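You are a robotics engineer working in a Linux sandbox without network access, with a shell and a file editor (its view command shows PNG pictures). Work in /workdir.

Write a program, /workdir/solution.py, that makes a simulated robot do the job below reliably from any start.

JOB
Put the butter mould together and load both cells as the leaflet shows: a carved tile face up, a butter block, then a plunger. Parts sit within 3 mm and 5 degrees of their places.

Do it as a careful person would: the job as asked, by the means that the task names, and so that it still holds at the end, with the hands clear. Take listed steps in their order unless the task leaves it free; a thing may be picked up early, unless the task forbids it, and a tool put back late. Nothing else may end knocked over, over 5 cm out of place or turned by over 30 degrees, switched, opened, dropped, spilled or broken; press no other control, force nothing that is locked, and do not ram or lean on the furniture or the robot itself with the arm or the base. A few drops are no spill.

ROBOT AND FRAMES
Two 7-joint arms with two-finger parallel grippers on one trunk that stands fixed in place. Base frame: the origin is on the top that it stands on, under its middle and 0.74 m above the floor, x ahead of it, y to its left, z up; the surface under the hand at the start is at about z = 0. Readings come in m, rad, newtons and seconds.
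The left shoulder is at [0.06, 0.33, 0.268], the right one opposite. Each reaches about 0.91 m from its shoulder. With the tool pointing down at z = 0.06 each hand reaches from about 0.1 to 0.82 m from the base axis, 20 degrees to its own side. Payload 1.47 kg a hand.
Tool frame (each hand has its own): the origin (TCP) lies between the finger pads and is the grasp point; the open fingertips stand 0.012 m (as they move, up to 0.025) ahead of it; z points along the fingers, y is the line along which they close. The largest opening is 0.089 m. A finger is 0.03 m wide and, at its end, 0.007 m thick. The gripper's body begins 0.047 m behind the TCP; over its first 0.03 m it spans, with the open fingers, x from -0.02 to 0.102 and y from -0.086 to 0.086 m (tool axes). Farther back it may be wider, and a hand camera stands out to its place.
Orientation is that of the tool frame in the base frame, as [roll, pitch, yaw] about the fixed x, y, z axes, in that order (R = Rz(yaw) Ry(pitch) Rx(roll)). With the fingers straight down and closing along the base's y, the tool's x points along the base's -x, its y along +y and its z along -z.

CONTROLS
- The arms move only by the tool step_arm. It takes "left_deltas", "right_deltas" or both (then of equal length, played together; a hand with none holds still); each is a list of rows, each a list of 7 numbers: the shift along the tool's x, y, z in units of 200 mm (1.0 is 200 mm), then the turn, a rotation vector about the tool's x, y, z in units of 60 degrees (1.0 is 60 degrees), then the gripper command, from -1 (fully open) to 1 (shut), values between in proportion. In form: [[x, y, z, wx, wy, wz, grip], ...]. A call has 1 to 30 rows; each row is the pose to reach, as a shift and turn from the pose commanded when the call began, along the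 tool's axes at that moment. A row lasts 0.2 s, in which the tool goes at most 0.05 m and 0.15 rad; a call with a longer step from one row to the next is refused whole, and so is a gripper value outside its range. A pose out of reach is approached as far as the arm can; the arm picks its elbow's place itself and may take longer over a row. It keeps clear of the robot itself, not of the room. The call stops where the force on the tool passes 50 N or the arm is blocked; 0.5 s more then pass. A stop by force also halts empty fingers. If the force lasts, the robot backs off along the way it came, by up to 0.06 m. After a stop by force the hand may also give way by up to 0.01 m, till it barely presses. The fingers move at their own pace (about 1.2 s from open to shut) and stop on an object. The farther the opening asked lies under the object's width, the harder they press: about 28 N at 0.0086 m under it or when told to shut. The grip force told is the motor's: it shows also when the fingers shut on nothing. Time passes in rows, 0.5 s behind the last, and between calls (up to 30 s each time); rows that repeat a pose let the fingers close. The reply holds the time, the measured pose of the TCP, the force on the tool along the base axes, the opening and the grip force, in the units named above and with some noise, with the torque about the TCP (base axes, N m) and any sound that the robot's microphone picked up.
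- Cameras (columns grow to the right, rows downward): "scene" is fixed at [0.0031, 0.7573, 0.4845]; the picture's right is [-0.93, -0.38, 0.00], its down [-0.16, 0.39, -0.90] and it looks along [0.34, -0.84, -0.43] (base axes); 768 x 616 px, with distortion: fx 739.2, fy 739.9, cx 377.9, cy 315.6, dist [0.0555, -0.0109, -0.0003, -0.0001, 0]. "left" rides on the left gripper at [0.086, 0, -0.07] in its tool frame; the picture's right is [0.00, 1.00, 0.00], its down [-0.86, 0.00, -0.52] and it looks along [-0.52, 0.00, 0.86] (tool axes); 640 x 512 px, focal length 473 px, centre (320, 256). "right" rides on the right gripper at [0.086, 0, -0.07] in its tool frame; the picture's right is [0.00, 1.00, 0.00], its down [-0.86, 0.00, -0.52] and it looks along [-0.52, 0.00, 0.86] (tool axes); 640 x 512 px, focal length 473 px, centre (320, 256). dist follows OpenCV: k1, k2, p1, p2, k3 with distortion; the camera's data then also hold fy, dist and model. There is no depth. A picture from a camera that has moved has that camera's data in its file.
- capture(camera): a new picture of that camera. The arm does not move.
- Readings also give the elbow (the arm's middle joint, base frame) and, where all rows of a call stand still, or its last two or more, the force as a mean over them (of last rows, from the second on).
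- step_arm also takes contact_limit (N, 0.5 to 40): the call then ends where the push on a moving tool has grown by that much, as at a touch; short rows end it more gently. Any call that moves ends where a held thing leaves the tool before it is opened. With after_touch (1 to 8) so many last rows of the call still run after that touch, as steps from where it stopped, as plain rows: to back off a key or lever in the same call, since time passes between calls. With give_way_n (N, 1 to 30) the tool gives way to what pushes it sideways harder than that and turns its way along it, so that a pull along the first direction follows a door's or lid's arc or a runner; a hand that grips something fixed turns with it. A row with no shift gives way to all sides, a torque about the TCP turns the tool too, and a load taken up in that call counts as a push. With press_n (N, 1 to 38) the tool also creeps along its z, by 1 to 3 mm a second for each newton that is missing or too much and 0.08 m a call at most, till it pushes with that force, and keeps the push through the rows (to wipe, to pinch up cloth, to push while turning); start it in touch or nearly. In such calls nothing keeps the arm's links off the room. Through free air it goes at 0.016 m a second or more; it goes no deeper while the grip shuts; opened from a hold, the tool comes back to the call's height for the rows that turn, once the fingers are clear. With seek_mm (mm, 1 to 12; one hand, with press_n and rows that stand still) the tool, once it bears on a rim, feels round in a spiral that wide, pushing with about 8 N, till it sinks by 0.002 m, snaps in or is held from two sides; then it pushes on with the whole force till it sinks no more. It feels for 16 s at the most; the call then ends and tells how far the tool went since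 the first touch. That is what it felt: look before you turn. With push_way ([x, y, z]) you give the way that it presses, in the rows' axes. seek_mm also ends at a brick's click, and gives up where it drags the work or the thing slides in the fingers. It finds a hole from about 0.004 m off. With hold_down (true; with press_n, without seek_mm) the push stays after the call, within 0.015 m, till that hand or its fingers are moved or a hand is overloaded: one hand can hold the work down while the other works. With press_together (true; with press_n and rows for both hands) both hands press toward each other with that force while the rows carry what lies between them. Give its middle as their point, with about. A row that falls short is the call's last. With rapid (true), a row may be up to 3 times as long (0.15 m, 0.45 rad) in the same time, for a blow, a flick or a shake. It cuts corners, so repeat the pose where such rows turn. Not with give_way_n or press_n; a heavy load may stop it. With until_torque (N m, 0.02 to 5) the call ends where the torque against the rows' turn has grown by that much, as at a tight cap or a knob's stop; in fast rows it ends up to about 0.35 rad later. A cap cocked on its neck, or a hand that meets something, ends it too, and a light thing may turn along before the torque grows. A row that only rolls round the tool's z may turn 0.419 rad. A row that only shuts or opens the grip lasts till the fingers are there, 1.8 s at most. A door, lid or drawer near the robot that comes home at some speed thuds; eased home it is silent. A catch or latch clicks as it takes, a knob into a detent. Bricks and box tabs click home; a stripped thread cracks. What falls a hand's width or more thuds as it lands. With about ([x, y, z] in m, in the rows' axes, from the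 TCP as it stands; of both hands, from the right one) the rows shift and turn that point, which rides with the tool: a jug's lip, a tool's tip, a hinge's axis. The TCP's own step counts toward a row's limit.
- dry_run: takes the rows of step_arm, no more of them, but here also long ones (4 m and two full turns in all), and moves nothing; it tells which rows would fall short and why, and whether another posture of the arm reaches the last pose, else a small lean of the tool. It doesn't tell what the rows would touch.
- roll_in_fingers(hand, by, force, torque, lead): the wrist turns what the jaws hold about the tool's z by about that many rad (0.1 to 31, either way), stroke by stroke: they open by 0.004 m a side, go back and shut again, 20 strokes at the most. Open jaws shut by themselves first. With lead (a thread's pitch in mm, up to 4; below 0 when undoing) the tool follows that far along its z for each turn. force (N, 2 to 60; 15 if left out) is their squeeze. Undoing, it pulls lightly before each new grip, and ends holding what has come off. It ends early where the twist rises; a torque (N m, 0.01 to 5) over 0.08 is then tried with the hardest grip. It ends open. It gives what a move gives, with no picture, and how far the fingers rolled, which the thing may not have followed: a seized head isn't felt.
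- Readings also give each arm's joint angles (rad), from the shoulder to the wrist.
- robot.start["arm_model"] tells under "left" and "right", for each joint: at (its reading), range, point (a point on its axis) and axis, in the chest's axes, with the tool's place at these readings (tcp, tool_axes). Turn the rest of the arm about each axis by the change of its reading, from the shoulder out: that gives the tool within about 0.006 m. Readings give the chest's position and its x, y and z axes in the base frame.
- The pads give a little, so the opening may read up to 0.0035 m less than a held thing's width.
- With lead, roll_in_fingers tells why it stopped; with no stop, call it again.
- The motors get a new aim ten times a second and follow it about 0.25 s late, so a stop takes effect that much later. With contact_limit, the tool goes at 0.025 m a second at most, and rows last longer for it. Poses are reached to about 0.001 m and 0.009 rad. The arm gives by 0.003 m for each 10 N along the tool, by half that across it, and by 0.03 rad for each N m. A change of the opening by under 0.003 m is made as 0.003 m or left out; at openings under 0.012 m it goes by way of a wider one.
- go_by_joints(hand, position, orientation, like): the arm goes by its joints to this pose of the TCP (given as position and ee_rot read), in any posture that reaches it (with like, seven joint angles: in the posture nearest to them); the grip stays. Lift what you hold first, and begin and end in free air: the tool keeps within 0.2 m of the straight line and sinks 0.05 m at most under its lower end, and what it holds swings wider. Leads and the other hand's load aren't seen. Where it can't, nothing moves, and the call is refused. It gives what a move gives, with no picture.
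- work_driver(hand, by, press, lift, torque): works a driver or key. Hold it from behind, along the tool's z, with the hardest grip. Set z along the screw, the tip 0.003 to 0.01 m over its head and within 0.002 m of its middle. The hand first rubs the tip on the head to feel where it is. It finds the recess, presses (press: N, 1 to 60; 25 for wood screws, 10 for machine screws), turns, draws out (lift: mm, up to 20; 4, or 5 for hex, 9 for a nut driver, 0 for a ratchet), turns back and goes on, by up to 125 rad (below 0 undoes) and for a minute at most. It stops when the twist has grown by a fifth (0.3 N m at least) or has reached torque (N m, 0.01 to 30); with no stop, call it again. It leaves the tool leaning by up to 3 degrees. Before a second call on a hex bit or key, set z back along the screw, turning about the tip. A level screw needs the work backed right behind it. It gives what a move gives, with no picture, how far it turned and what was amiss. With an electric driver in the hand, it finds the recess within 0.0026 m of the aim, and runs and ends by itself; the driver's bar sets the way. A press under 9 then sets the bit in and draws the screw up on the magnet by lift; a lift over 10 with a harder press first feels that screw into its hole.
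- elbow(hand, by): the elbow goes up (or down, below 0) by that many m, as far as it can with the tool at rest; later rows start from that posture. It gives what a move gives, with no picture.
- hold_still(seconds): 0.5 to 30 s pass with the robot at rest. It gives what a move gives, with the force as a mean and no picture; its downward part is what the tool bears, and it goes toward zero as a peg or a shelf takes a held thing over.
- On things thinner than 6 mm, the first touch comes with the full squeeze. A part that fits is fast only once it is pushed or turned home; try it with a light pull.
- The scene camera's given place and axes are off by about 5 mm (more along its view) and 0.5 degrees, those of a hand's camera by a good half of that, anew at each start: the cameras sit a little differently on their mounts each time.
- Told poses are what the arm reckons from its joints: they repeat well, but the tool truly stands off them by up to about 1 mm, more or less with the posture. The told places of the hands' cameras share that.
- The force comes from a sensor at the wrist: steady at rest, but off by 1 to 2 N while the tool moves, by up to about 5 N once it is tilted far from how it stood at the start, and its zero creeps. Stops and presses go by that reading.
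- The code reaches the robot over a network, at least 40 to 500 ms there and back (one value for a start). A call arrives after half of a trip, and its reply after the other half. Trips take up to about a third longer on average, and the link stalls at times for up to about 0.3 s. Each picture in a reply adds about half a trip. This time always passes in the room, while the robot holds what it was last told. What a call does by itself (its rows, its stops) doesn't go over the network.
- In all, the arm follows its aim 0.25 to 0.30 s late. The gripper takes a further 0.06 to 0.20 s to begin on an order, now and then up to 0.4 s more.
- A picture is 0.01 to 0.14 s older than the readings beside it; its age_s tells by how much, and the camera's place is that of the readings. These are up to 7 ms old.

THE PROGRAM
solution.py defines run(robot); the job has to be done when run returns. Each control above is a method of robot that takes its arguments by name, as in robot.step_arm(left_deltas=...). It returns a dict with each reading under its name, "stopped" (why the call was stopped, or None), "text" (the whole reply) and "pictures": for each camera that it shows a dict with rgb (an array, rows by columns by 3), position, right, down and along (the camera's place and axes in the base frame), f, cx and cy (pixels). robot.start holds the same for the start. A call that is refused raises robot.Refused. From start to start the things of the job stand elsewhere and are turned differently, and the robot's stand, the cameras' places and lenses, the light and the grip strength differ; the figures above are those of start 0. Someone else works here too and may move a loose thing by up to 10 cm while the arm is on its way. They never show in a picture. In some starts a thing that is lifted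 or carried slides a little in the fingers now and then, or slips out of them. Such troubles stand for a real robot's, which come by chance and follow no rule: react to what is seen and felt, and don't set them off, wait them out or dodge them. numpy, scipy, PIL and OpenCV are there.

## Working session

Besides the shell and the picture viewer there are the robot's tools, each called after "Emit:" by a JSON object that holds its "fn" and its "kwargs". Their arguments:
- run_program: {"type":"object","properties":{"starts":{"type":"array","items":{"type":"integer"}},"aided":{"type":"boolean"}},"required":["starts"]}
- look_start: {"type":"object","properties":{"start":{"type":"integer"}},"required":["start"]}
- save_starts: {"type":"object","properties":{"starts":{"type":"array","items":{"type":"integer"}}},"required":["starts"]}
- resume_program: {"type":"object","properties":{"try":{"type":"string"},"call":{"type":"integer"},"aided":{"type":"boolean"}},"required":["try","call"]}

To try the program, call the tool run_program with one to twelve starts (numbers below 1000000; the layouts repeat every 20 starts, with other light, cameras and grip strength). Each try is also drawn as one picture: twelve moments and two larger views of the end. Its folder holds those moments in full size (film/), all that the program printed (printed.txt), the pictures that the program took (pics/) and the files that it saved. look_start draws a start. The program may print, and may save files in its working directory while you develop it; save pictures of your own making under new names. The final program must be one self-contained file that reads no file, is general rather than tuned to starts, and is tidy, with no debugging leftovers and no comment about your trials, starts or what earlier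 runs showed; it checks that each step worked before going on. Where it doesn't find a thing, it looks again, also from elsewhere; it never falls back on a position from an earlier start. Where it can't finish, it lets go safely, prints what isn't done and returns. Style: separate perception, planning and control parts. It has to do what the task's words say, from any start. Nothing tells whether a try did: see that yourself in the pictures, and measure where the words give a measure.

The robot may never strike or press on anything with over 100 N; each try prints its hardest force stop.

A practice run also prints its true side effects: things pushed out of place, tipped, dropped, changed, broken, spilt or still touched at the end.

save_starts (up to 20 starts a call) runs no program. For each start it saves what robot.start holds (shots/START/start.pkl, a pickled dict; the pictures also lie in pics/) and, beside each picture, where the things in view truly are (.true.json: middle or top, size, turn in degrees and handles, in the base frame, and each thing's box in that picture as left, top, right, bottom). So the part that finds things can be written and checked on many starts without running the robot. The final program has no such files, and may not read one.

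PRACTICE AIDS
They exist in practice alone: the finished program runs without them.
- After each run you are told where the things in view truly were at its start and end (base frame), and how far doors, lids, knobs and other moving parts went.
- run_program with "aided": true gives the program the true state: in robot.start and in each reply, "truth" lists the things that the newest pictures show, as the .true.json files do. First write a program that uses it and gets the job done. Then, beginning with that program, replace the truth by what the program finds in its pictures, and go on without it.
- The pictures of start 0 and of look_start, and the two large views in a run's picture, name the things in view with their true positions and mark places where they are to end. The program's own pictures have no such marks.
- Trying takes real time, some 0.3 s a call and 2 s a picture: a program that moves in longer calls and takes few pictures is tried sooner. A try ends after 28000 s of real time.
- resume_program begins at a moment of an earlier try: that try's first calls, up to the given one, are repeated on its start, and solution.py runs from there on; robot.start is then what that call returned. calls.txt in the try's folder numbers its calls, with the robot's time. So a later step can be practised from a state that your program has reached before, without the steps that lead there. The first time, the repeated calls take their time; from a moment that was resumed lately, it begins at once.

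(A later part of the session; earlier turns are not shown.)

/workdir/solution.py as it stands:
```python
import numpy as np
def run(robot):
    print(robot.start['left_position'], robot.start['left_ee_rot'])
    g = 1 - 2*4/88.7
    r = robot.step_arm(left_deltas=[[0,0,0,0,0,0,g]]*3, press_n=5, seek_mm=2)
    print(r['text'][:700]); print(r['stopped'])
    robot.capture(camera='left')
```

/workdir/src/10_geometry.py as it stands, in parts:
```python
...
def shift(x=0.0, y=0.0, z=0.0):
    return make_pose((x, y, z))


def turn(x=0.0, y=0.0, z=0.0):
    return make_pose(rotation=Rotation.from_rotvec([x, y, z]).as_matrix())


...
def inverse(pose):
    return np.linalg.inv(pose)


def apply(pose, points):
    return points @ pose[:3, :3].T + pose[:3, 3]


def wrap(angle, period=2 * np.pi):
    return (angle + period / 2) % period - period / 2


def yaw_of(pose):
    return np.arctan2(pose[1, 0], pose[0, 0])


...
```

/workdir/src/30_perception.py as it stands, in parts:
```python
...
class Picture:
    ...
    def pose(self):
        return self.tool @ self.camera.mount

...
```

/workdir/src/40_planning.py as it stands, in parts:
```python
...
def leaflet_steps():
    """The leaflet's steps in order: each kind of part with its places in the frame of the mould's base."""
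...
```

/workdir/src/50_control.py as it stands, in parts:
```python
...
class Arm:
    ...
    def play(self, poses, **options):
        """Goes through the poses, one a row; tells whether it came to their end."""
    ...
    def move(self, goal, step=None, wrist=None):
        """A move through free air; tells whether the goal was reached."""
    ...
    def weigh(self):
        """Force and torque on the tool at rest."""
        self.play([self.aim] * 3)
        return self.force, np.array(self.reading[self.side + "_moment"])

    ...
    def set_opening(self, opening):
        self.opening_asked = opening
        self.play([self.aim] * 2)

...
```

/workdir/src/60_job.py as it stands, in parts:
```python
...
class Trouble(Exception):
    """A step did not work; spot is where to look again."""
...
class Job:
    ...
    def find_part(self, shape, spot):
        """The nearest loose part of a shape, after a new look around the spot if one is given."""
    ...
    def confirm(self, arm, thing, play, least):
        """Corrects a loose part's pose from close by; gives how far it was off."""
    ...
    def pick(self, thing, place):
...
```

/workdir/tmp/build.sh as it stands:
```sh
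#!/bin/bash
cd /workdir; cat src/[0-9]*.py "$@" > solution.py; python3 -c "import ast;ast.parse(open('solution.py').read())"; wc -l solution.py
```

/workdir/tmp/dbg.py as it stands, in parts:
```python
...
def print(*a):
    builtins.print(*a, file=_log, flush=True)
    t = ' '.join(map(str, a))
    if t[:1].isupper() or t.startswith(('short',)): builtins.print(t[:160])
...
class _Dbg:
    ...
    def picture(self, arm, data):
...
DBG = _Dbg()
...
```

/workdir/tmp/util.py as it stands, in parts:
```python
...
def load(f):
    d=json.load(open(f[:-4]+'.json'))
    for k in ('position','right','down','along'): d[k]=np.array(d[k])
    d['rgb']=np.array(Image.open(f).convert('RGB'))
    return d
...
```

```bash
cd /workdir && cat src/60_job.py
```

```text
# ------------------------------------------------------------------- the job

class Trouble(Exception):
    """A step did not work; spot is where to look again."""

    def __init__(self, text, spot=None):
        super().__init__(text)
        self.spot = spot


class Load:
    """A part in a hand: its pose in the tool's frame, and the pose from which it was taken."""

    def __init__(self, arm, shape, in_hand, origin):
        self.arm, self.shape, self.in_hand, self.origin = arm, shape, in_hand, origin

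    @property
    def thing(self):
        return Thing(self.shape, self.arm.pose @ self.in_hand)

    @property
    def hang(self):
        return apply(self.in_hand, self.shape.body)[:, 2].max()


class Job:
    def __init__(self, robot):
        self.arms = {side: Arm(robot, side) for side in ("left", "right")}
        self.scene = Scene()
        self.working = None
        self.load = None

    # Getting about

    def park(self, arm):
        arm.rise_to(230)
        arm.travel(hand_pose((300, 480 * arm.sign, 290), rad(70) * arm.sign))

    def take_turn(self, arm):
        if self.working not in (None, arm):
            self.park(self.working)
        self.working = arm
        arm.untwist()

    def arm_for(self, shape, position):
        arm = self.arms[HANDLING[shape].side]
        if np.linalg.norm(position[:2] - arm.shoulder) > 700:
            arm = min(self.arms.values(), key=lambda other: np.linalg.norm(position[:2] - other.shoulder))
        return arm

    def fly(self, arm, goal):
        """Up, over everything and carefully down to the goal; tells whether it got there untouched."""
        hang = self.load.hang if self.load else 25
        height = max(top_of(thing) for thing in self.scene.things()) + hang + 15
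        above = shift(z=max(0, height - goal[2, 3])) @ goal
        if not (arm.rise_to(height, 20) and arm.travel(above)):
            return False
        return above[2, 3] - goal[2, 3] < 0.1 or not arm.feel(goal, 5, 6) and arm.is_at(goal)

    # Looking

    def view(self, arm, spot, distance=430, wrist=110, heading=None):
        spot = np.array([min(spot[0], 480), spot[1], 0])
        if heading is None:
            heading = arm.azimuth(spot) + arm.sign * rad(wrist)
        arm.rise_to(210)
        arm.travel(viewpoint(arm.camera, spot, distance, heading, 0))
        DBG.tag = 'view'  #DBG
        return arm.picture()

    def overview(self, columns=(330,)):
        pictures = []
        for arm, rows in ((self.arms["left"], (400, 210, 30)), (self.arms["right"], (-500, -320, -130))):
            self.take_turn(arm)
            pictures += [self.view(arm, (x, y), heading=arm.sign * rad(90)) for x in columns for y in rows]
        return pictures

    def calibrate(self, arm):
        self.take_turn(arm)
        for _ in range(3):
            spot = self.scene.base.pose[:3, 3] + [0, 0, 240]
            pictures = []
            for wrist in rad([230, 140, 50]):
                arm.travel(hand_pose(spot, arm.azimuth(spot) + arm.sign * wrist))
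                pictures.append(arm.picture())
            pictures.append(self.view(arm, spot, 335))
            pose = calibrate(pictures)
            if pose is not None:
                return self.scene.move_base(pose)
            self.find_mould(arm)
        raise Trouble("the %s camera does not show the mould's base well enough" % arm.side)

    def survey(self):
        pictures = self.overview()
        if not self.scene.find_base(pictures) and not self.scene.find_base(self.overview((220, 440))):
            raise Trouble("the mould's base is not to be found")
        self.calibrate(self.arms["right"])
        self.calibrate(self.arms["left"])
        self.scene.find_loose(pictures)

    def find_mould(self, arm):
        for aside in ([0, 0], [60, 80], [-60, -80]):
            if self.scene.find_base([self.view(arm, self.scene.base.centre[:2] + aside, 460)]):
                return
        raise Trouble("the mould is not to be found")

    def find_part(self, shape, spot):
        """The nearest loose part of a shape, after a new look around the spot if one is given."""
        if spot is not None:
            arm = self.arm_for(shape, spot)
            self.take_turn(arm)
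            self.scene.find_loose([self.view(arm, spot, 400)])
        for columns in ((330,), (220, 440), None):
            things = [thing for thing in self.scene.loose if thing.shape is shape]
            if things:
                return min(things, key=lambda thing: np.linalg.norm(thing.centre - self.scene.base.centre))
            if columns:
                self.scene.find_loose(self.overview(columns))
        raise Trouble("no %s is to be found" % shape.name)

    # Picking

    def confirm(self, arm, thing, play, least):
        """Corrects a loose part's pose from close by; gives how far it was off."""
        picture, others = arm.picture(), self.scene.things(thing)
        starts = [thing.pose, thing.pose @ turn(z=np.pi)] if thing.shape is WALL else [thing.pose]
        fits = [fit_resting([picture], thing.shape, pose, others, play, reaches=(12, 8, 5, 3, 3)) for pose in starts]
        fit = max(fits, key=lambda fit: fit.support)
        print('  ', DBG.tag, tw(inverse(thing.pose) @ fit.pose), [round(f.support, 2) for f in fits], fit.count)  #DBG
        if likeness(picture, thing.shape, fit, others) < least:
            raise Trouble("the %s is not where it was seen" % thing.shape.name, thing.centre)
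        off = np.linalg.norm(fit.pose[:2, 3] - thing.pose[:2, 3])
        thing.pose = fit.pose
        return off

    def reach_for(self, arm, thing, grasp):
        """Brings the open fingers round a loose part, looking at it on the way; gives the grasp."""
        shape, handling = thing.shape, HANDLING[thing.shape]
        hand = thing.pose @ grasp
        arm.opening_asked = handling.pick_opening
        if not self.fly(arm, shift(z=handling.depth + 25) @ hand):
            arm.unreached.append(hand)
            raise Trouble("the way to the %s is not free" % shape.name, thing.centre)
        DBG.tag = 'hover'  #DBG
        self.confirm(arm, thing, 8, 0.55)
        grasp = max((grasp, turn(z=np.pi) @ grasp), key=lambda g: (thing.pose @ g)[:3, 0] @ hand[:3, 0])
        hand = thing.pose @ grasp
        arm.move(shift(z=handling.depth + 12) @ hand)
        if arm.feel(hand, 4, 5):
            swing = fingertip_reach(handling.width) - fingertip_reach(handling.pick_opening)
            if arm.pose[2, 3] + swing - hand[2, 3] > 5:
                arm.touched.append(hand)
                raise Trouble("the fingers met something beside the %s" % shape.name, thing.centre)
            arm.move(shift(z=swing + 1) @ arm.aim)
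        elif not arm.is_at(hand):
            arm.unreached.append(hand)
            raise Trouble("the hand did not reach the %s" % shape.name, thing.centre)
        DBG.tag = 'down'  #DBG
        if self.confirm(arm, thing, 2, 0.45) > 3:
            raise Trouble("the %s has moved" % shape.name, thing.centre)
        return grasp

    def pick(self, thing, place):
        shape, handling = thing.shape, HANDLING[thing.shape]
        arm, grasp = choose_grasp(self.arms.values(), thing, place, self.scene.things(thing))
        self.take_turn(arm)
        print(shape.name, arm.side, 'at', arm.reading['clock'], 'picture', DBG.n, 'cost', round(DBG.cost, 1), 'lean', round(np.degrees(np.arcsin(grasp[2, 0]))), 'wrist', round(np.degrees(arm.wrist_for(thing.pose @ grasp))), 'r', round(np.linalg.norm(thing.centre[:2] - arm.shoulder)))  #DBG
        grasp = self.reach_for(arm, thing, grasp)
        arm.set_opening(max(0, handling.width - handling.squeeze))
        print('   shut', round(arm.opening, 1), arm.reading[arm.side + '_gripper_force'], arm.force, tw(inverse(thing.pose @ grasp) @ arm.pose), arm.reading[arm.side + '_joint angles'])  #DBG
        if not arm.gripping or abs(arm.opening - handling.width) > 5:
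            self.let_go(arm, handling.pick_opening)
            raise Trouble("the fingers did not close on the %s" % shape.name, thing.centre)
        off = to_twist(inverse(grasp) @ inverse(thing.pose) @ arm.pose) * [1, 0, 1, 0, 1, 0]
        self.scene.loose.remove(thing)
        self.load = Load(arm, shape, inverse(grasp @ from_twist(off)), thing.pose)
        arm.move(shift(z=14) @ arm.aim, 5)
        self.check_load()

    def check_load(self):
        load = self.load
        if not load.arm.gripping or abs(load.arm.opening - HANDLING[load.shape].width) > 5:
            self.load = None
            print('LOST', load.shape.name, load.thing.pose[:3, 3].round(), load.arm.opening, load.arm.reading['clock'])  #DBG
            DBG.lost(load)  #DBG
            raise Trouble("the %s slipped out of the fingers" % load.shape.name, load.thing.centre)

    def look_at_load(self):
        """Measures the held part's pose in the hand; gives the picture."""
        load = self.load
        self.check_load()
        DBG.tag = 'over'  #DBG
        picture = load.arm.picture()
        fit = fit_held(picture, load.shape, load.in_hand, self.scene.things())
        if fit.support > 0.45:
            load.in_hand = fit.pose
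        return picture

    def let_go(self, arm, opening):
        self.load = None
        arm.set_opening(opening)
        arm.play([shift(z=height) @ arm.aim for height in (2, 5, 9, 14, 20, 28, 40, 55, 55)])

    def put_back(self):
        """Sets the held part down where it was taken from."""
        load = self.load
        handling, goal = HANDLING[load.shape], load.origin @ inverse(load.in_hand)
        if self.fly(load.arm, shift(z=20) @ goal):
            load.arm.feel(shift(z=-6) @ goal, 2, 4)
        self.scene.loose.append(load.thing)
        self.let_go(load.arm, handling.pick_opening)

    # Fitting

    def bring_over(self, place):
        """Carries the load to just above its place; gives the part's seat as seen from there."""
        load, scene = self.load, self.scene
        arm, shape = load.arm, load.shape
        for _ in range(3):
            seat = min(seatings(shape, place, load.in_hand),
                       key=lambda pose: strain(arm, scene.base.pose @ pose @ inverse(load.in_hand)))
            goal = shift(z=HANDLING[shape].entry + 12) @ scene.base.pose @ seat @ inverse(load.in_hand)
            near = np.linalg.norm((inverse(goal) @ arm.pose)[:2, 3]) < 15
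            arrived = arm.move(goal, 10) if near else self.fly(arm, goal)
            picture = self.look_at_load()
            if scene.track_base(picture, [load.thing]):
                if shape in (BOARD, YOKE):
                    scene.track_walls(picture, [load.thing])
                if arrived:
                    return seat_for(scene, shape, place) @ inverse(place) @ seat
            else:
                break
        raise Trouble("the mould is not where it was seen")

    def lower_into(self, seat):
        """Lines the load up and lowers it by touch; tells whether it went in."""
        load = self.load
        arm, shape, handling = load.arm, load.shape, HANDLING[load.shape]
        goal = seat @ inverse(load.in_hand)
        foot = shape.body[shape.body[:, 2] < 0.1]

        def misfit(tool):
            misses = apply(inverse(seat) @ tool @ load.in_hand, foot) - foot
            return (np.abs(misses[:, :2]) / (0.55 * handling.play)).max()

        arm.settle(shift(z=handling.entry + 3) @ goal, misfit)
        self.check_load()
        goal = shift(z=goal[2, 3] - arm.pose[2, 3]) @ arm.pose
        free = arm.weigh()

        def stops_before(height, step, limit):
            target = shift(z=max(height, handling.lowest - goal[2, 3])) @ goal
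            return arm.aim[2, 3] - target[2, 3] > step and arm.feel(target, step, limit)

        def bears():
            force, torque = (now - before for now, before in zip(arm.weigh(), free))
            print('   bears', force.round(2), torque.round(3))  #DBG
            return force[2] > 1.5 or np.linalg.norm(torque) > 0.25

        if not (stops_before(handling.entry - 4, 1, 3) or bears() or stops_before(4, 3, 5)):
            stops_before(-handling.press, 1, 4)
        print('   down to', tw(inverse(seat) @ load.thing.pose), arm.force, arm.reading[arm.side + '_moment'])  #DBG
        return (inverse(seat) @ load.thing.pose)[2, 3] < handling.home

    def put(self, place):
        """Fits the load into its place and lets go of it; gives the part as it should now sit."""
        arm, shape = self.load.arm, self.load.shape
        handling = HANDLING[shape]
        for nudge in NUDGES:
            seat = self.bring_over(place)
            if self.lower_into(seat @ shift(*(nudge * handling.play))):
                self.let_go(arm, handling.width + 2 * handling.gaps[1])
                return Thing(shape, seat, place)
            self.check_load()
        raise Trouble("the %s does not go in" % shape.name)

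    def inspect(self, arm, thing):
        """Checks a part just let go of, from where the hand is and, in doubt, from both sides."""
        scene, astray = self.scene, []
        DBG.tag = 'check'  #DBG
        for wrist in (None, 60, 200):
            picture = arm.picture() if wrist is None else self.view(arm, thing.centre, 340, wrist)
            scene.track_base(picture, [thing])
            pose = scene.fit_seated(picture, thing)
            if pose is not None and is_placed(thing.shape, pose, scene.base.pose @ thing.place):
                break
            astray += [] if pose is None else [pose]
        else:
            if len(astray) > 1 and thing.shape is not BUTTER:
                scene.loose.append(Thing(thing.shape, astray[0]))
                raise Trouble("the %s does not sit in its place" % thing.shape.name)
        scene.seated.append(thing)

    def fit_part(self, shape, place):
        spot = None
        for _ in range(8):
            thing = self.find_part(shape, spot)
            try:
                self.pick(thing, self.scene.base.pose @ place)
                return self.inspect(self.working, self.put(place))
            except Trouble as trouble:
                print("Trying again:", trouble)
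                if self.load:
                    self.put_back()
                spot = trouble.spot
                if spot is None:
                    self.find_mould(self.working)
        raise Trouble("the %s could not be fitted" % shape.name)

    def check_all(self):
        picture = self.view(self.working, self.scene.base.centre, 360)
        self.scene.track_base(picture)
        for thing in self.scene.seated:
            pose = self.scene.fit_seated(picture, thing)
            if pose is not None and not is_placed(thing.shape, pose, self.scene.base.pose @ thing.place):
                print("A %s may be out of its place." % thing.shape.name)

    def assemble(self):
        self.survey()
        for shape, places in leaflet_steps():
            for place in places:
                self.fit_part(shape, place)
        self.check_all()

    def withdraw(self):
        if self.load:
            self.put_back()
        if self.working:
            self.park(self.working)


def run(robot):
    job = Job(robot)
    try:
        job.assemble()
        print("The mould is put together and both cells are loaded.")
    except Trouble as trouble:
        missing = ["%d x %s" % (count, shape.name) for shape, count in job.scene.unseated().items() if count]
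        print("Not done: %s. Not fitted: %s." % (trouble, ", ".join(missing)))
    job.withdraw()
```

```bash
cd /workdir && cat tmp/dbg.py tmp/resume.py tmp/acc.py tmp/ds.py tmp/sub.py tmp/lg.sh tmp/show.py tmp/ov.py; ls runs/019_start100 | head -20; ls runs/019_start100 | wc -l; du -sh runs; df -h /workdir | tail -1
```

```text
import pickle, time, builtins, traceback
np.set_printoptions(suppress=True, linewidth=200)
_log = open('log.txt', 'w')
def print(*a):
    builtins.print(*a, file=_log, flush=True)
    t = ' '.join(map(str, a))
    if t[:1].isupper() or t.startswith(('short',)): builtins.print(t[:160])
def tw(pose):
    return (to_twist(pose) * [1, 1, 1, 57.3, 57.3, 57.3]).round(2)
class _Dbg:
    n = 0; t0 = time.time(); tag = ''; save = True; job = None
    def picture(self, arm, data):
        d = dict(data['pictures'][arm.side]); d['side'] = arm.side; d['opening'] = arm.opening; d['truth'] = data.get('truth'); d['tag'] = self.tag
        d['told_mount'] = arm.camera.told_mount; d['mount'] = arm.camera.mount; d['clock'] = arm.reading['clock']
        j = self.job
        if j is not None:
            d['things'] = [(t.shape.name, t.pose, t in j.scene.seated) for t in j.scene.things()]
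            d['load'] = j.load and (j.load.shape.name, j.load.in_hand)
        self.n += 1
        if self.save:
            d['rgb'] = cv2.imencode('.png', d['rgb'])[1]
            pickle.dump(d, open(f'p{self.n:03d}.pkl', 'wb'))
    def lost(self, load):
        self.tag = 'lost'; load.arm.picture()
DBG = _Dbg()
_init = Job.__init__
def _new(self, robot):
    _init(self, robot); DBG.job = self
Job.__init__ = _new
_run = run
def run(robot):
    _run(robot)
    builtins.print('pictures', DBG.n, 'real', round(time.time() - DBG.t0))

import glob
def run(robot):
    robot.start['pictures'] = {s: robot.capture(camera=s)['pictures'][s] for s in ('left', 'right')}
    job = Job(robot)
    files = sorted(glob.glob('/workdir/runs/%s/p*.pkl' % RESUME[0]))[:RESUME[1]]
    for f in files:
        d = pickle.load(open(f, 'rb')); job.arms[d['side']].camera.mount = d['mount']
    SH = {s.name: s for s in KIT}; s = job.scene
    places = [(sh, pl) for sh, pls in leaflet_steps() for pl in pls]; done = []
    for n, pose, seated in d['things']:
        t = Thing(SH[n], make_pose(pose[:3, 3], Rotation.from_matrix(pose[:3, :3]).as_matrix()))
        if n == 'base': s.base = t
        elif seated:
            k = min((k for k, (sh, pl) in enumerate(places) if sh is t.shape), key=lambda k: np.linalg.norm((s.base.pose @ places[k][1])[:3, 3] - pose[:3, 3]))
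            t.place = places[k][1]; done.append(k); s.seated.append(t)
        else: s.loose.append(t)
    job.working = job.arms[d['side']]
    job.working.opening_asked = job.working.opening
    try:
        for k, (sh, pl) in enumerate(places):
            if k not in done: job.fit_part(sh, pl)
        job.check_all()
    except Trouble as trouble:
        print('Not done', trouble)
    job.withdraw()
import sys,glob,pickle; sys.path.insert(0,'/workdir/tmp')
from ds import *
for r in sorted(glob.glob('/workdir/runs/'+sys.argv[1]+'*')):
    last={}; base=None
    for f in sorted(glob.glob(r+'/p*.pkl'))[20:]:
        d=pickle.load(open(f,'rb'))
        for t in d['truth'] or []:
            if t['name']=='mould base': base=shift(*(1000*np.array(t['centre'][:2])))@turn(z=rad(t['yaw']))
        if base is None or d['tag'] not in('check','view'): continue
        for t in d['truth'] or []:
            if t['name'] in('butter block','butter plunger'):
                q=apply(inverse(base),1000*np.array(t['centre']))
                if abs(q[0])<60 and abs(q[1])<20: last[t['name'][-5:],q[0]>0]=(q-[33*np.sign(q[0]),0,0]).round(1).tolist(),int(wrap(t['yaw']-np.degrees(yaw_of(base)),90))
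    if last: print(r[-4:],*[f'{k[0]} {v[0]} {v[1]};' for k,v in last.items()])
import glob,pickle,sys,time
exec(''.join(open(f).read() for f in sorted(glob.glob('/workdir/src/[1-4]*.py'))))
from PIL import Image
np.set_printoptions(suppress=True,linewidth=200,precision=2)
NM={'mould base':BASE,'long mould wall':WALL,'cross board':BOARD,'mould yoke':YOKE,'carved tile':TILE,'butter block':BUTTER,'butter plunger':PLUNGER}
class Cam: pass
DBG=Cam()
def loadp(f,cams=None):
    d=pickle.load(open(f,'rb')); d['rgb']=cv2.imdecode(d['rgb'],1)
    c=Cam(); c.told_mount=d['told_mount']; c.mount=d['mount']
    if cams is not None: c=cams.setdefault(d['side'],c)
    p=Picture(d,c,d['opening']); p.d=d; return p
def truth(ps):
    T={}
    for p in ps:
        for t in p.d['truth'] or []:
            if t['name'] in NM:
                s=NM[t['name']]; T[t['name'],tuple(t['centre'])]=Thing(s,shift(t['centre'][0]*1000,t['centre'][1]*1000,t['foot_top_z'][0]*1000)@turn(z=rad(t['yaw']+(90 if s in(BOARD,YOKE) else 0))))
    return list(T.values())
def draw(p,things,s=1.0):
    im=cv2.resize(p.d['rgb'],None,fx=s,fy=s,interpolation=cv2.INTER_CUBIC)
    for t in things:
        i=p.visible_edges(t.shape,t.pose,[o for o in things if o is not t])
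        if not len(i): continue
        P=apply(t.pose,t.shape.points[i]); S=t.shape.spans[i]@t.pose[:3,:3].T*.4
        for a,b in zip(p.project(P-S),p.project(P+S)): cv2.line(im,tuple((((a+.5)*s-.5)*16).astype(int)),tuple((((b+.5)*s-.5)*16).astype(int)),(0,255,255),1,cv2.LINE_AA,4)
    return im
def tw(pose):
    return (to_twist(pose) * [1, 1, 1, 57.3, 57.3, 57.3]).round(2)
SH={s.name:s for s in KIT}
def believed(p):
    return [Thing(SH[n],pose) for n,pose,_ in p.d['things']]+([Thing(SH[p.d['load'][0]],p.tool@p.d['load'][1])] if p.d.get('load') else [])
def scene_of(p):
    s=Scene(); places=[(sh,pl) for sh,pls in leaflet_steps() for pl in pls]
    for n,pose,seated in p.d['things']:
        t=Thing(SH[n],pose.copy())
        if n=='base': s.base=t
        elif seated:
            t.place=min((pl for sh,pl in places if sh is t.shape),key=lambda pl:np.linalg.norm((s.base.pose@pl)[:3,3]-pose[:3,3])); s.seated.append(t)
        else: s.loose.append(t)
    return s
def sub(f,a,b):
    f='/workdir/src/'+{'g':'10_geometry','k':'20_kit','p':'30_perception','l':'40_planning','c':'50_control','j':'60_job'}[f]+'.py'
    s=open(f).read(); assert s.count(a)==1,(f,a,s.count(a)); open(f,'w').write(s.replace(a,b))
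def between(f,a,b,new):
    f='/workdir/src/'+{'g':'10_geometry','k':'20_kit','p':'30_perception','l':'40_planning','c':'50_control','j':'60_job'}[f]+'.py'
    s=open(f).read(); assert s.count(a)==1,(a,s.count(a)); i=s.index(a); j=s.index(b,i+1) if b else len(s); open(f,'w').write(s[:i]+new+s[j:])
#!/bin/bash
# lg.sh RUN from-regex n
grep -v '^loose' /workdir/runs/$1*/log.txt | sed 's/stopped: stopped in row/ST/; s/: the force on the tool changed by as much as *w\?//; s/(left hand)//; s/(right hand)//; s/  */ /g; s/\[ /[/g; s/ \]/]/g' | awk -v r="$2" -v n="$3" 'f||$0~r{f=1; if(c++<n) print}' | cut -c1-${4:-150}
import sys,glob,pickle,cv2; sys.path.insert(0,'/workdir/tmp')
from PIL import Image
from mont import montage
r=glob.glob('/workdir/runs/'+sys.argv[1]+'*')[0]; out=[];lab=[]
for n in sys.argv[4:]:
    d=pickle.load(open(f'{r}/p{int(n):03d}.pkl','rb')); k=len(out)
    Image.fromarray(cv2.imdecode(d['rgb'],1)).save(f'/workdir/tmp/e{k}.png'); out.append(f'/workdir/tmp/e{k}.png'); lab.append(n+' '+d['tag'])
montage(out,'/workdir/tmp/m1.png',int(sys.argv[2]),float(sys.argv[3]),lab)
import sys; sys.path.insert(0,'/workdir/tmp')
from ds import *
from mont import montage
r=glob.glob('/workdir/runs/'+sys.argv[1]+'*')[0]; out=[];lab=[]
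for k,n in enumerate(sys.argv[4:]):
    p=loadp(f'{r}/p{int(n):03d}.pkl'); Image.fromarray(draw(p,believed(p),1.5)).save(f'/workdir/tmp/e{k}.png'); out.append(f'/workdir/tmp/e{k}.png'); lab.append(n+' '+p.d['tag'])
montage(out,'/workdir/tmp/m1.png',int(sys.argv[2]),float(sys.argv[3]),lab)
calls.txt
film
film.png
log.txt
p001.pkl
p002.pkl
p003.pkl
p004.pkl
p005.pkl
p006.pkl
p007.pkl
p008.pkl
p009.pkl
p010.pkl
p011.pkl
p012.pkl
p013.pkl
p014.pkl
p015.pkl
p016.pkl
80
1.1G	runs
/dev/vda        252G  2.7G   79G   4% /
```

View /workdir/start0/pics/000_scene.png

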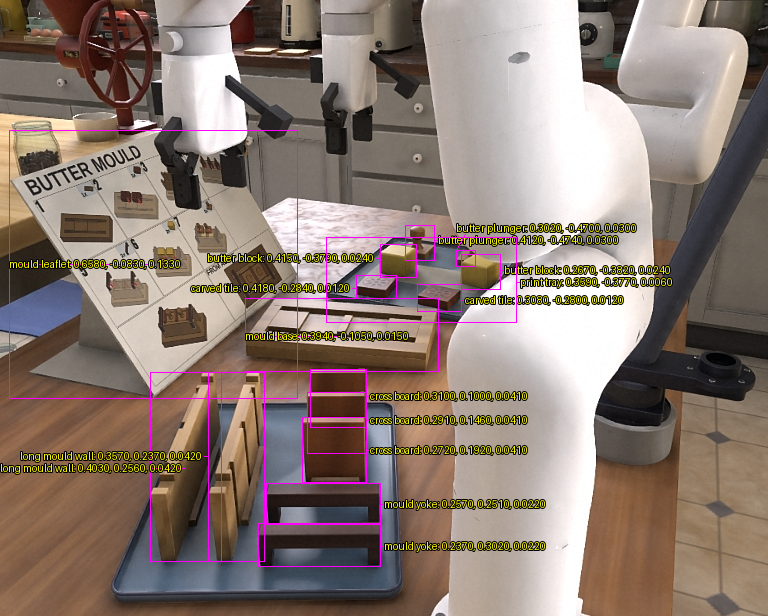

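```bash
cd /workdir && cat > tmp/acc2.py <<'E'
import sys,glob,pickle; sys.path.insert(0,'/workdir/tmp')
from ds import *
for r in sorted(glob.glob('/workdir/runs/'+sys.argv[1]+'*')):
    base=None; print(r)
    for f in sorted(glob.glob(r+'/p*.pkl'))[int(sys.argv[2]) if len(sys.argv)>2 else 20:]:
        d=pickle.load(open(f,'rb'))
        for t in d['truth'] or []:
            if t['name']=='mould base': base=shift(*(1000*np.array(t['centre'][:2])))@turn(z=rad(t['yaw']))
        if base is None: continue
        o=[]
        for t in d['truth'] or []:
            if t['name'] in('butter block','butter plunger'):
                q=apply(inverse(base),1000*np.array(t['centre']))
                if abs(q[0])<60 and abs(q[1])<20: o.append((t['name'][-5:],q.round(1).tolist(),int(wrap(t['yaw']-np.degrees(yaw_of(base)),90))))
        if o: print('  ',f[-8:],d['tag'],round(d['clock']),o)
E
python3 tmp/acc2.py 019; python3 - <<'E'
import pickle
d=pickle.load(open('/workdir/runs/019_start100/p070.pkl','rb'))
for t in d['truth']: print(t)
E
```

```text
/workdir/runs/019_start100
   p059.pkl over 550 [('block', [-31.6, 0.6, 137.0], 0)]
   p060.pkl check 565 [('block', [-34.4, -2.9, 62.0], 0)]
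   p061.pkl hover 572 [('block', [-34.4, -2.9, 62.0], 0)]
   p062.pkl down 576 [('block', [-34.4, -2.9, 62.0], 0)]
   p063.pkl over 586 [('block', [-34.4, -2.9, 62.0], 0), ('block', [34.9, 0.8, 137.0], 0)]
   p064.pkl check 601 [('block', [-34.4, -2.9, 62.0], 0), ('block', [35.1, -3.4, 62.0], 0)]
   p065.pkl hover 608 [('block', [-34.4, -2.9, 62.0], 0), ('block', [35.1, -3.4, 62.0], 0)]
   p066.pkl down 612 [('block', [-34.4, -2.9, 62.0], 0), ('block', [35.1, -3.4, 62.0], 0)]
   p067.pkl over 624 [('block', [-34.4, -2.9, 62.0], 0), ('unger', [-32.5, 0.8, 143.0], 0), ('block', [35.1, -3.4, 62.0], 0)]
   p068.pkl check 640 [('block', [-34.4, -2.9, 62.0], 0), ('unger', [-31.6, 0.6, 108.0], 0), ('block', [35.1, -3.4, 62.0], 0)]
   p069.pkl hover 647 [('block', [-34.4, -2.9, 62.0], 0), ('unger', [-31.6, 0.6, 108.0], 0), ('block', [35.1, -3.4, 62.0], 0)]
   p070.pkl down 652 [('block', [-34.4, -2.9, 62.0], 0), ('unger', [-31.6, 0.6, 108.0], 0), ('block', [35.1, -3.4, 62.0], 0)]
   p071.pkl over 664 [('block', [-34.4, -2.9, 62.0], 0), ('unger', [-31.6, 0.6, 108.0], 0), ('block', [35.1, -3.4, 62.0], 0), ('unger', [33.9, 1.0, 142.0], 0)]
   p072.pkl check 680 [('block', [-34.4, -2.9, 62.0], 0), ('unger', [-31.6, 0.6, 108.0], 0), ('block', [35.1, -3.4, 62.0], 0), ('unger', [33.7, -0.0, 108.0], 0)]
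   p073.pkl view 686 [('block', [-34.4, -2.9, 62.0], 0), ('unger', [-31.6, 0.6, 108.0], 0), ('block', [35.1, -3.4, 62.0], 0), ('unger', [33.7, -0.0, 108.0], 0)]
/workdir/runs/019_start101
/workdir/runs/019_start105
/workdir/runs/019_start111
/workdir/runs/019_start114
   p055.pkl over 472 [('block', [-32.0, 1.4, 137.0], 0)]
   p056.pkl check 486 [('block', [-33.2, 2.2, 62.0], 2)]
   p057.pkl hover 497 [('block', [-33.2, 2.2, 62.0], 2)]
   p058.pkl down 501 [('block', [-33.2, 2.2, 62.0], 2)]
   p059.pkl over 516 [('block', [-33.2, 2.2, 62.0], 2), ('block', [34.5, 1.2, 136.0], 0)]
   p060.pkl check 530 [('block', [-33.2, 2.2, 62.0], 2), ('block', [35.9, -0.5, 62.0], 0)]
   p061.pkl hover 540 [('block', [-33.2, 2.2, 62.0], 2), ('block', [35.9, -0.5, 62.0], 0)]
   p062.pkl down 544 [('block', [-33.2, 2.2, 62.0], 2), ('block', [35.9, -0.5, 62.0], 0)]
   p063.pkl over 559 [('block', [-33.2, 2.2, 62.0], 2), ('block', [35.9, -0.5, 62.0], 0), ('unger', [-30.8, 0.6, 143.0], 0)]
   p064.pkl check 574 [('block', [-33.2, 2.2, 62.0], 2), ('block', [35.9, -0.5, 62.0], 0), ('unger', [-32.8, 0.2, 108.0], 0)]
   p065.pkl hover 584 [('block', [-33.2, 2.2, 62.0], 2), ('block', [35.9, -0.5, 62.0], 0), ('unger', [-32.8, 0.2, 108.0], 0)]
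   p066.pkl down 588 [('block', [-33.2, 2.2, 62.0], 2), ('block', [35.9, -0.5, 62.0], 0), ('unger', [-32.8, 0.2, 108.0], 0)]
   p067.pkl over 603 [('block', [-33.2, 2.2, 62.0], 2), ('unger', [35.5, 1.4, 142.0], 0), ('block', [35.9, -0.5, 62.0], 0), ('unger', [-32.8, 0.2, 108.0], 0)]
   p068.pkl check 623 [('block', [-33.2, 2.2, 62.0], 2), ('unger', [34.5, 1.2, 108.0], 1), ('block', [35.9, -0.5, 62.0], 0), ('unger', [-32.8, 0.2, 108.0], 0)]
   p069.pkl view 628 [('block', [-33.2, 2.2, 62.0], 2), ('unger', [34.5, 1.2, 108.0], 1), ('block', [35.9, -0.5, 62.0], 0), ('unger', [-32.8, 0.2, 108.0], 0)]
/workdir/runs/019_start115
   p055.pkl over 467 [('block', [34.1, 0.2, 135.0], 0)]
   p056.pkl check 479 [('block', [35.9, -2.9, 62.0], 0)]
   p057.pkl hover 486 [('block', [35.9, -2.9, 62.0], 0)]
   p058.pkl down 489 [('block', [35.9, -2.9, 62.0], 0)]
   p059.pkl over 498 [('block', [35.9, -2.9, 62.0], 0), ('block', [-32.0, 0.7, 137.0], 0)]
   p060.pkl check 512 [('block', [35.9, -2.9, 62.0], 0), ('block', [-33.2, -3.3, 62.0], 0)]
   p061.pkl hover 518 [('block', [35.9, -2.9, 62.0], 0), ('block', [-33.2, -3.3, 62.0], 0)]
   p062.pkl down 522 [('block', [35.9, -2.9, 62.0], 0), ('block', [-33.2, -3.3, 62.0], 0)]
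   p063.pkl over 532 [('block', [35.9, -2.9, 62.0], 0), ('unger', [33.1, 0.3, 142.0], 0), ('block', [-33.2, -3.3, 62.0], 0)]
   p064.pkl check 545 [('block', [35.9, -2.9, 62.0], 0), ('unger', [33.1, 0.3, 108.0], 0), ('block', [-33.2, -3.3, 62.0], 0)]
   p065.pkl hover 552 [('block', [35.9, -2.9, 62.0], 0), ('unger', [33.1, 0.3, 108.0], 0), ('block', [-33.2, -3.3, 62.0], 0)]
   p066.pkl down 556 [('block', [35.9, -2.9, 62.0], 0), ('unger', [33.1, 0.3, 108.0], 0), ('block', [-33.2, -3.3, 62.0], 0)]
   p067.pkl over 568 [('block', [35.9, -2.9, 62.0], 0), ('unger', [33.1, 0.3, 108.0], 0), ('block', [-33.2, -3.3, 62.0], 0), ('unger', [-33.0, 0.7, 143.0], 0)]
   p068.pkl check 581 [('block', [35.9, -2.9, 62.0], 0), ('unger', [33.1, 0.3, 108.0], 0), ('block', [-33.2, -3.3, 62.0], 0), ('unger', [-32.0, 0.7, 108.0], 1)]
   p069.pkl view 584 [('block', [35.9, -2.9, 62.0], 0), ('unger', [33.1, 0.3, 108.0], 0), ('block', [-33.2, -3.3, 62.0], 0), ('unger', [-32.0, 0.7, 108.0], 1)]
/workdir/runs/019_start116
/workdir/runs/019_start119
{'name': 'mould base', 'centre': [0.394, -0.105, 0.015], 'size': [0.25, 0.14, 0.03], 'yaw': 12.0, 'tilt': 0, 'foot_top_z': [0.0, 0.03]}
{'name': 'long mould wall', 'centre': [0.387, -0.07, 0.058], 'size': [0.21, 0.014, 0.076], 'yaw': -168.0, 'tilt': 0, 'foot_top_z': [0.02, 0.096]}
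{'name': 'long mould wall', 'centre': [0.401, -0.14, 0.058], 'size': [0.21, 0.014, 0.076], 'yaw': 12.0, 'tilt': 0, 'foot_top_z': [0.02, 0.096]}
{'name': 'cross board', 'centre': [0.458, -0.091, 0.067], 'size': [0.01, 0.062, 0.074], 'yaw': 12.0, 'tilt': 0, 'foot_top_z': [0.03, 0.104]}
{'name': 'cross board', 'centre': [0.329, -0.118, 0.067], 'size': [0.01, 0.062, 0.074], 'yaw': 12.0, 'tilt': 0, 'foot_top_z': [0.03, 0.104]}
{'name': 'cross board', 'centre': [0.394, -0.104, 0.067], 'size': [0.01, 0.062, 0.074], 'yaw': 12.0, 'tilt': 0, 'foot_top_z': [0.03, 0.104]}
{'name': 'mould yoke', 'centre': [0.479, -0.088, 0.086], 'size': [0.016, 0.107, 0.036], 'yaw': -167.0, 'tilt': 0, 'foot_top_z': [0.068, 0.104]}
{'name': 'mould yoke', 'centre': [0.31, -0.123, 0.086], 'size': [0.016, 0.107, 0.036], 'yaw': 12.0, 'tilt': 0, 'foot_top_z': [0.068, 0.104]}
{'name': 'carved tile', 'centre': [0.426, -0.099, 0.034], 'size': [0.052, 0.052, 0.016], 'yaw': -168.0, 'tilt': 0, 'foot_top_z': [0.026, 0.042]}
{'name': 'butter block', 'centre': [0.361, -0.115, 0.062], 'size': [0.05, 0.05, 0.04], 'yaw': -168.0, 'tilt': 0, 'foot_top_z': [0.042, 0.082]}
{'name': 'butter plunger', 'centre': [0.363, -0.111, 0.108], 'size': [0.052, 0.052, 0.052], 'yaw': -78.0, 'tilt': 0, 'foot_top_z': [0.082, 0.134]}
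{'name': 'carved tile', 'centre': [0.362, -0.112, 0.034], 'size': [0.052, 0.052, 0.016], 'yaw': -168.0, 'tilt': 0, 'foot_top_z': [0.026, 0.042]}
{'name': 'butter block', 'centre': [0.429, -0.101, 0.062], 'size': [0.05, 0.05, 0.04], 'yaw': 102.0, 'tilt': 0, 'foot_top_z': [0.042, 0.082]}
{'name': 'butter plunger', 'centre': [0.302, -0.47, 0.03], 'size': [0.052, 0.052, 0.052], 'yaw': -87.0, 'tilt': 0, 'foot_top_z': [0.004, 0.056]}
{'name': 'print tray', 'centre': [0.359, -0.377, 0.006], 'size': [0.3, 0.25, 0.011], 'yaw': -92.0, 'tilt': 0, 'foot_top_z': [0.0, 0.011]}
{'name': 'yellow t-shirt', 'centre': [0.31, 0.552, 0.022], 'corners': [[0.279, 0.658, 0.01], [0.194, 0.496, 0.005], [0.328, 0.441, 0.015], [0.405, 0.555, 0.017]], 'top_z': 0.065, 'own_corners': [[0.333, 0.501, 0.003], [0.304, 0.556, 0.002], [0.372, 0.584, 0.001], [0.195, 0.508, 0.002]], 'lies_open': 0.22, 'neck': [0.275, 0.597, 0.002]}
```

```bash
cd /workdir && tmp/lg.sh 019_start100 '^butter' 60 170; cat runs/019_start100/printed.txt | tail -20
```

```text
butter block right at 163.8 picture 56 cost 0.6 lean 0 wrist 87 r 358
 hover [-1.51 -0.33 0.24 0. 0. 0.48] [1.0] 60
 down [-0.11 0.21 0.57 0. 0. -0.18] [0.98] 60
 shut 47.7 5.5 [-0.1 0.3 0.9] [-0.43 0.05 0.4 -0.21 -0.17 -0.16] [0.279, -0.009, -0.421, 2.653, -0.016, 0.492, -1.621]
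 held tight [-0.33 -0.6 -0.78 0.01 -0.03 -0.08] 0.88 0.81 51 *
 held wide [-3.52 0.44 4.89 -0. 0.15 0.04] 0.79 0.83 51 
 base [-0.1 0.31 0.5 -0. -0.01 -0.2] 0.97 173
 settled 0 0.81
 bears [-0.1 -0.3 -0.6] [0.04 -0.01 -0.02]
 down to [-0.62 -0.11 32.04 -0.2 0.15 0.09] [-0.4 -0.1 -0.4] [0.0, -0.06, 0.0]
 base [0.39 -0.02 -0.13 0. -0. -0.07] 0.84 306
 check [0.03 -0.48 0.29 0.12 0.08 -0.04] 0.76 31 0.8 0.1
butter block right at 565.0 picture 60 cost 1.0 lean -6 wrist 180 r 213
 hover [0.01 0.22 1.01 0. -0. -0.08] [0.97] 60
 down [-0.21 0.27 0.35 -0. -0. -0.08] [0.94] 60
 shut 47.7 5.2 [-0.3 0.1 1.3] [0.8 -0.17 -0.49 -0.23 -0.19 -0.21] [-0.096, -0.461, -0.183, 3.032, -0.14, 0.677, 0.094]
 held tight [-0.08 -0.5 -0.33 0.01 -0.02 -0.07] 0.81 0.75 51 *
 held wide [-2.14 0.36 2.3 -0.01 -3.77 0.02] 1.0 1.0 49 
 base [-0.44 -0.27 -0.28 -0. 0. 0.05] 0.72 246
 settled 0 0.15
 bears [-0.4 -0.3 -0.2] [0.05 -0.08 -0.01]
 down to [-0.31 -0.36 30.27 -0.15 0.01 0.1] [-0.3 0. -0.5] [-0.02, -0.06, 0.01]
 base [0.17 -0.11 0.04 0. -0.02 -0.13] 0.65 460
 check [-0.97 -1.72 -1.03 0.71 -0.25 -0.12] 0.73 29 2.3 0.8
plunger right at 601.1 picture 64 cost 0.5 lean 0 wrist 160 r 380
 hover [0.29 0.63 1.47 0. -0. -0.13] [1.0] 40
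 down [-0.16 -0.14 0.26 0. 0. -0.] [1.0] 32
 shut 27.9 27.2 [-0.1 0.1 0.7] [-0.31 0.35 0.37 -0.09 -0.11 0.36] [-0.115, 0.03, -0.271, 2.573, 0.01, 0.539, -0.358]
 held tight [-0.49 0.39 -0.54 -0.29 -0.08 -0.37] 1.0 1.0 39 *
 held wide [0.05 0.4 -0.67 -0.25 -1.17 -0.35] 1.0 1.0 39 
 base [-0.11 0.56 0.02 -0. 0.01 0.16] 0.77 194
 settled 0 0.81
 bears [-0.4 0. 0.] [0. -0.05 0.]
 down to [-0.72 -0.18 0.26 0.09 0.32 0.24] [-0.2 -0.3 0.] [0.05, -0.03, 0.0]
 base [0.07 0.2 -0.34 -0. 0. 0.27] 0.65 254
 check [0.3 -0.99 -1.05 0.1 0.19 0.33] 1.0 25 1.2 0.2
plunger right at 639.5 picture 68 cost 0.5 lean 0 wrist 147 r 279
 hover [-0.43 -0.53 1.3 0. 0. -0.17] [1.0] 40
 down [-0.16 -0.01 0.03 0. 0. -0.14] [1.0] 33
 shut 27.9 23.1 [-0.3 0.1 0.1] [-0.02 0.25 0.28 0.2 0. -0.16] [-0.134, -0.319, -0.459, 2.908, -0.269, 0.541, -0.396]
 held tight [-0.27 0.44 -0.58 -0.47 -0.06 0.05] 0.95 0.94 39 *
 held wide [0.35 0.46 -0.71 -0.42 -1.25 0.09] 0.95 0.94 39 
 base [-0.13 -0.66 0.69 0. 0. -0.27] 0.76 309
 settled 0 0.65
 bears [0.1 0.2 0.1] [-0.03 0. 0.02]
 down to [0.28 -0.22 -0.45 0.13 -0.11 0.11] [0.1 0.2 0.] [-0.04, -0.01, 0.0]
 base [0.26 0.24 -0.37 -0. -0.01 -0.17] 0.75 402
 check [0.96 0.77 -1.2 -0.11 0.05 0.22] 1.0 25 1.3 0.4
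 base [-0.17 0.24 -0.57 -0. 0.01 0.11] 0.78 536
 check [-0.65 0.9 -0.05 -0.04 0.47 -0.76] 0.0 0 1.1 0.9
 check [-0. 0. 0. -0. 0. -0.] 0.0 0 0.4 0.0
 check [0.32 0.04 -0.17 0.18 -0.12 0.16] 0.97 78 0.7 0.6
 check [0.21 -0.63 -0.2 -0.5 -0.16 -0.16] 0.94 110 0.5 0.5
 check [0.33 -0.06 1.75 0.06 0.33 -0.19] 1.0 34 1.9 0.4
 check [0.37 -0.11 -0.63 0.07 0.43 0.1] 0.97 34 0.4 0.7
 check [0.05 0.09 -0.87 0.05 -0.02 0.1] 1.0 34 0.9 0.2
 check [-0.03 -0.38 0.28 0.81 0.21 -0.12] 1.0 84 0.7 0.8
 check [0.22 -0.29 -0.54 0.64 -0.46 0.79] 1.0 82 0.9 1.1
 check [0. 0. 0. -0. -0. 0.] 0.0 0 0.4 0.1
 check [-0. -0. 0. 0. -0. 0.] 0.0 0 0.2 0.1
Trying again: the carved tile is not where it was seen
Untwist [-2.346, 1.206, 2.375, 2.37, -0.721, 1.789, -1.641]
The mould is put together and both cells are loaded.
pictures 73 real 1852
```

```bash
cd /workdir && python3 tmp/ov.py 019_start100 2 0.7 60 64 && cat > tmp/x_drop.py <<'E'

def drop_test(job):
    s = job.scene
    place = leaflet_steps()[4][1][0]
    for k, (height, openings) in enumerate([(31, [58]), (31, [51.5]), (31, [48.8, 51.8]), (31, [58]), (31, [51.5]), (31, [48.8, 51.8]), (20, [58]), (20, [51.5])]):
        thing = job.find_part(BUTTER, None)
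        job.pick(thing, s.base.pose @ place)
        load = job.load; arm = load.arm
        arm.move(shift(z=height - 14) @ arm.aim, 5)
        arm.weigh()
        before = load.thing
        t0 = [t['centre'] for t in job.arms['left'].robot.capture(camera=arm.side)['truth'] if t['name'] == 'butter block']
        for o in openings:
            arm.set_opening(o); print('   open', o, arm.opening, arm.reading[arm.side + '_gripper_force'], arm.force, arm.reading.get('sound'))
        job.load = None
        arm.set_opening(61)
        arm.move(shift(z=10) @ arm.aim)
        before.pose = load.origin.copy(); s.loose.append(before)
        old = before.pose.copy()
        DBG.tag = 'dropped'
        job.confirm(arm, before, 8, 0.3)
        t1 = [t['centre'] for t in job.arms['left'].robot.capture(camera=arm.side)['truth'] if t['name'] == 'butter block']
        d = arm.pose[:3, :3].T @ (before.pose[:3, 3] - old[:3, 3])
        print('Drop', height, openings, 'in tool', d.round(2), [(arm.pose[:3, :3].T @ (1000 * (np.array(b) - a))).round(1) for a, b in zip(t0, t1)])
Job.fit_part = lambda job, sh, pl: (drop_test(job), (_ for _ in ()).throw(Trouble('end')))
E
echo 'RESUME=("014_start7",74)' > tmp/r.py; tmp/build.sh tmp/dbg.py tmp/resume.py tmp/r.py tmp/x_drop.py
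```

```text
1377 solution.py
```

View /workdir/tmp/m1.png

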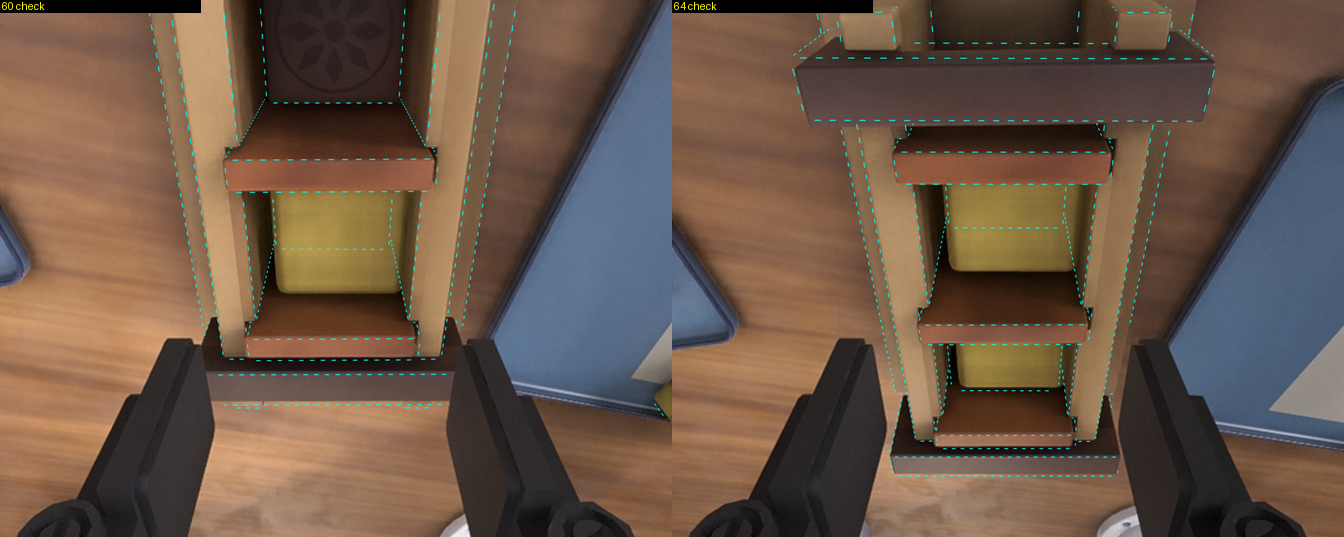

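Emit:
{"fn": "resume_program", "kwargs": {"try": "014_start7", "call": 431, "aided": true}}

```text
start 7: the program ran to its end; ended at 799 s after 142 calls; force stops 0; side effects: none; picture: runs/021_start7/film.png
truly, at the start (base frame, m): mould base middle [0.266, -0.041, 0.015], turned -163.0 degrees; long mould wall middle [0.368, 0.321, 0.042], turned -73.0 degrees; long mould wall middle [0.321, 0.307, 0.042], turned 107.0 degrees; cross board middle [0.233, 0.269, 0.041], turned -73.0 degrees; cross board middle [0.247, 0.221, 0.041], turned -73.0 degrees; cross board middle [0.262, 0.174, 0.041], turned -73.0 degrees; mould yoke middle [0.207, 0.382, 0.022], turned -73.0 degrees; mould yoke middle [0.223, 0.329, 0.022], turned -73.0 degrees; carved tile middle [0.343, -0.234, 0.012], turned -81.0 degrees; butter block middle [0.351, -0.329, 0.024], turned -88.0 degrees; butter plunger middle [0.36, -0.423, 0.03], turned -85.0 degrees; carved tile middle [0.232, -0.264, 0.012], turned -104.0 degrees; butter block middle [0.236, -0.361, 0.024], turned 26.0 degrees; butter plunger middle [0.25, -0.433, 0.03], turned -80.0 degrees; print tray middle [0.296, -0.334, 0.006], turned -85.0 degrees; mould leaflet middle [0.626, 0.055, 0.133], turned -94.0 degrees
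truly, at the end (base frame, m): mould base middle [0.266, -0.041, 0.015], turned -163.0 degrees; long mould wall middle [0.255, -0.008, 0.058], turned -163.0 degrees; long mould wall middle [0.275, -0.075, 0.058], turned 17.0 degrees; cross board middle [0.329, -0.022, 0.067], turned -163.0 degrees; cross board middle [0.203, -0.061, 0.067], turned 17.0 degrees; cross board middle [0.266, -0.041, 0.067], turned 17.0 degrees; mould yoke middle [0.348, -0.017, 0.086], turned -163.0 degrees; mould yoke middle [0.181, -0.067, 0.086], turned -163.0 degrees; butter block middle [0.351, -0.326, 0.024], turned -83.0 degrees; butter plunger middle [0.36, -0.423, 0.03], turned -85.0 degrees; butter block middle [0.236, -0.361, 0.024], turned 26.0 degrees; butter plunger middle [0.25, -0.433, 0.03], turned -80.0 degrees; wall tray middle [0.287, 0.296, 0.006], turned -73.0 degrees; print tray middle [0.296, -0.334, 0.006], turned -85.0 degrees; yellow t-shirt middle [0.26, 0.602, 0.022], its own corners (two of the hem, then the upper outer ends) [[0.283, 0.551, 0.003], [0.254, 0.606, 0.002], [0.322, 0.634, 0.001], [0.145, 0.558, 0.002]], the middle of its top edge [0.225, 0.647, 0.002], 22% lying open
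Drop 31 [58] in tool [0.22 0.2  0.36] [array([-0.1, -0. , 30. ]), array([0., 0., 0.])]
Drop 31 [51.5] in tool [0.6  0.07 0.54] [array([-0.1, -0. , 30. ]), array([0., 0., 0.])]
Drop 31 [48.8, 51.8] in tool [ 0.83 -0.26  0.17] [array([ 0.1,  0. , 31. ]), array([0., 0., 0.])]
Drop 31 [58] in tool [ 0.71 -0.82  0.2 ] [array([ 0.1, -0.9, 31. ]), array([0., 0., 0.])]
Drop 31 [51.5] in tool [0.07 0.43 0.21] [array([ 0.1, -0.2, 31. ]), array([0., 0., 0.])]
Drop 31 [48.8, 51.8] in tool [-0.91 -0.32  0.01] [array([-0. , -0.9, 31. ]), array([0., 0., 0.])]
Drop 20 [58] in tool [-0.01  0.3   0.17] [array([-0. , -0.1, 20. ]), array([0., 0., 0.])]
Drop 20 [51.5] in tool [ 0.35 -0.04  0.47] [array([ 0.1, -1. , 20. ]), array([0., 0., 0.])]
Not done end
```

```bash
cd /workdir && cat > tmp/x_drop.py <<'E'

VARIANTS = [[51.5], [58]]
def show(job, arm, tag):
    DBG.tag = tag
    d = arm.robot.capture(camera=arm.side); DBG.picture(arm, d)
    b = inverse(job.scene.base.pose)
    print('Seen', tag, [(t['name'][:6], apply(b, 1000 * np.array(t['centre'])).round(1).tolist(), t['tilt']) for t in d['truth'] if t['name'] in ('butter block', 'carved tile') and np.abs(apply(b, 1000 * np.array(t['centre'])) - job.cell)[:2].max() < 15], (b[:3, :3] @ arm.pose[:3, 1]).round(1))
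def let_go(self, arm, opening):
    self.cell = apply(inverse(self.scene.base.pose), self.load.thing.centre)
    self.load = None
    show(self, arm, 'held')
    for o in VARIANTS.pop(0):
        arm.set_opening(o); print('Opened', o, arm.opening, arm.force, arm.reading['text'][-100:]); show(self, arm, 'open')
    arm.set_opening(58)
    arm.play([shift(z=height) @ arm.aim for height in (2, 5, 9, 14, 20, 28, 40, 55, 55)])
    show(self, arm, 'up')
Job.let_go = let_go
_fit = Job.fit_part
Job.fit_part = lambda job, sh, pl: _fit(job, sh, pl) if sh is BUTTER else (_ for _ in ()).throw(Trouble('end'))
E
tmp/build.sh tmp/dbg.py tmp/resume.py tmp/r.py tmp/x_drop.py
```

```text
1371 solution.py
```

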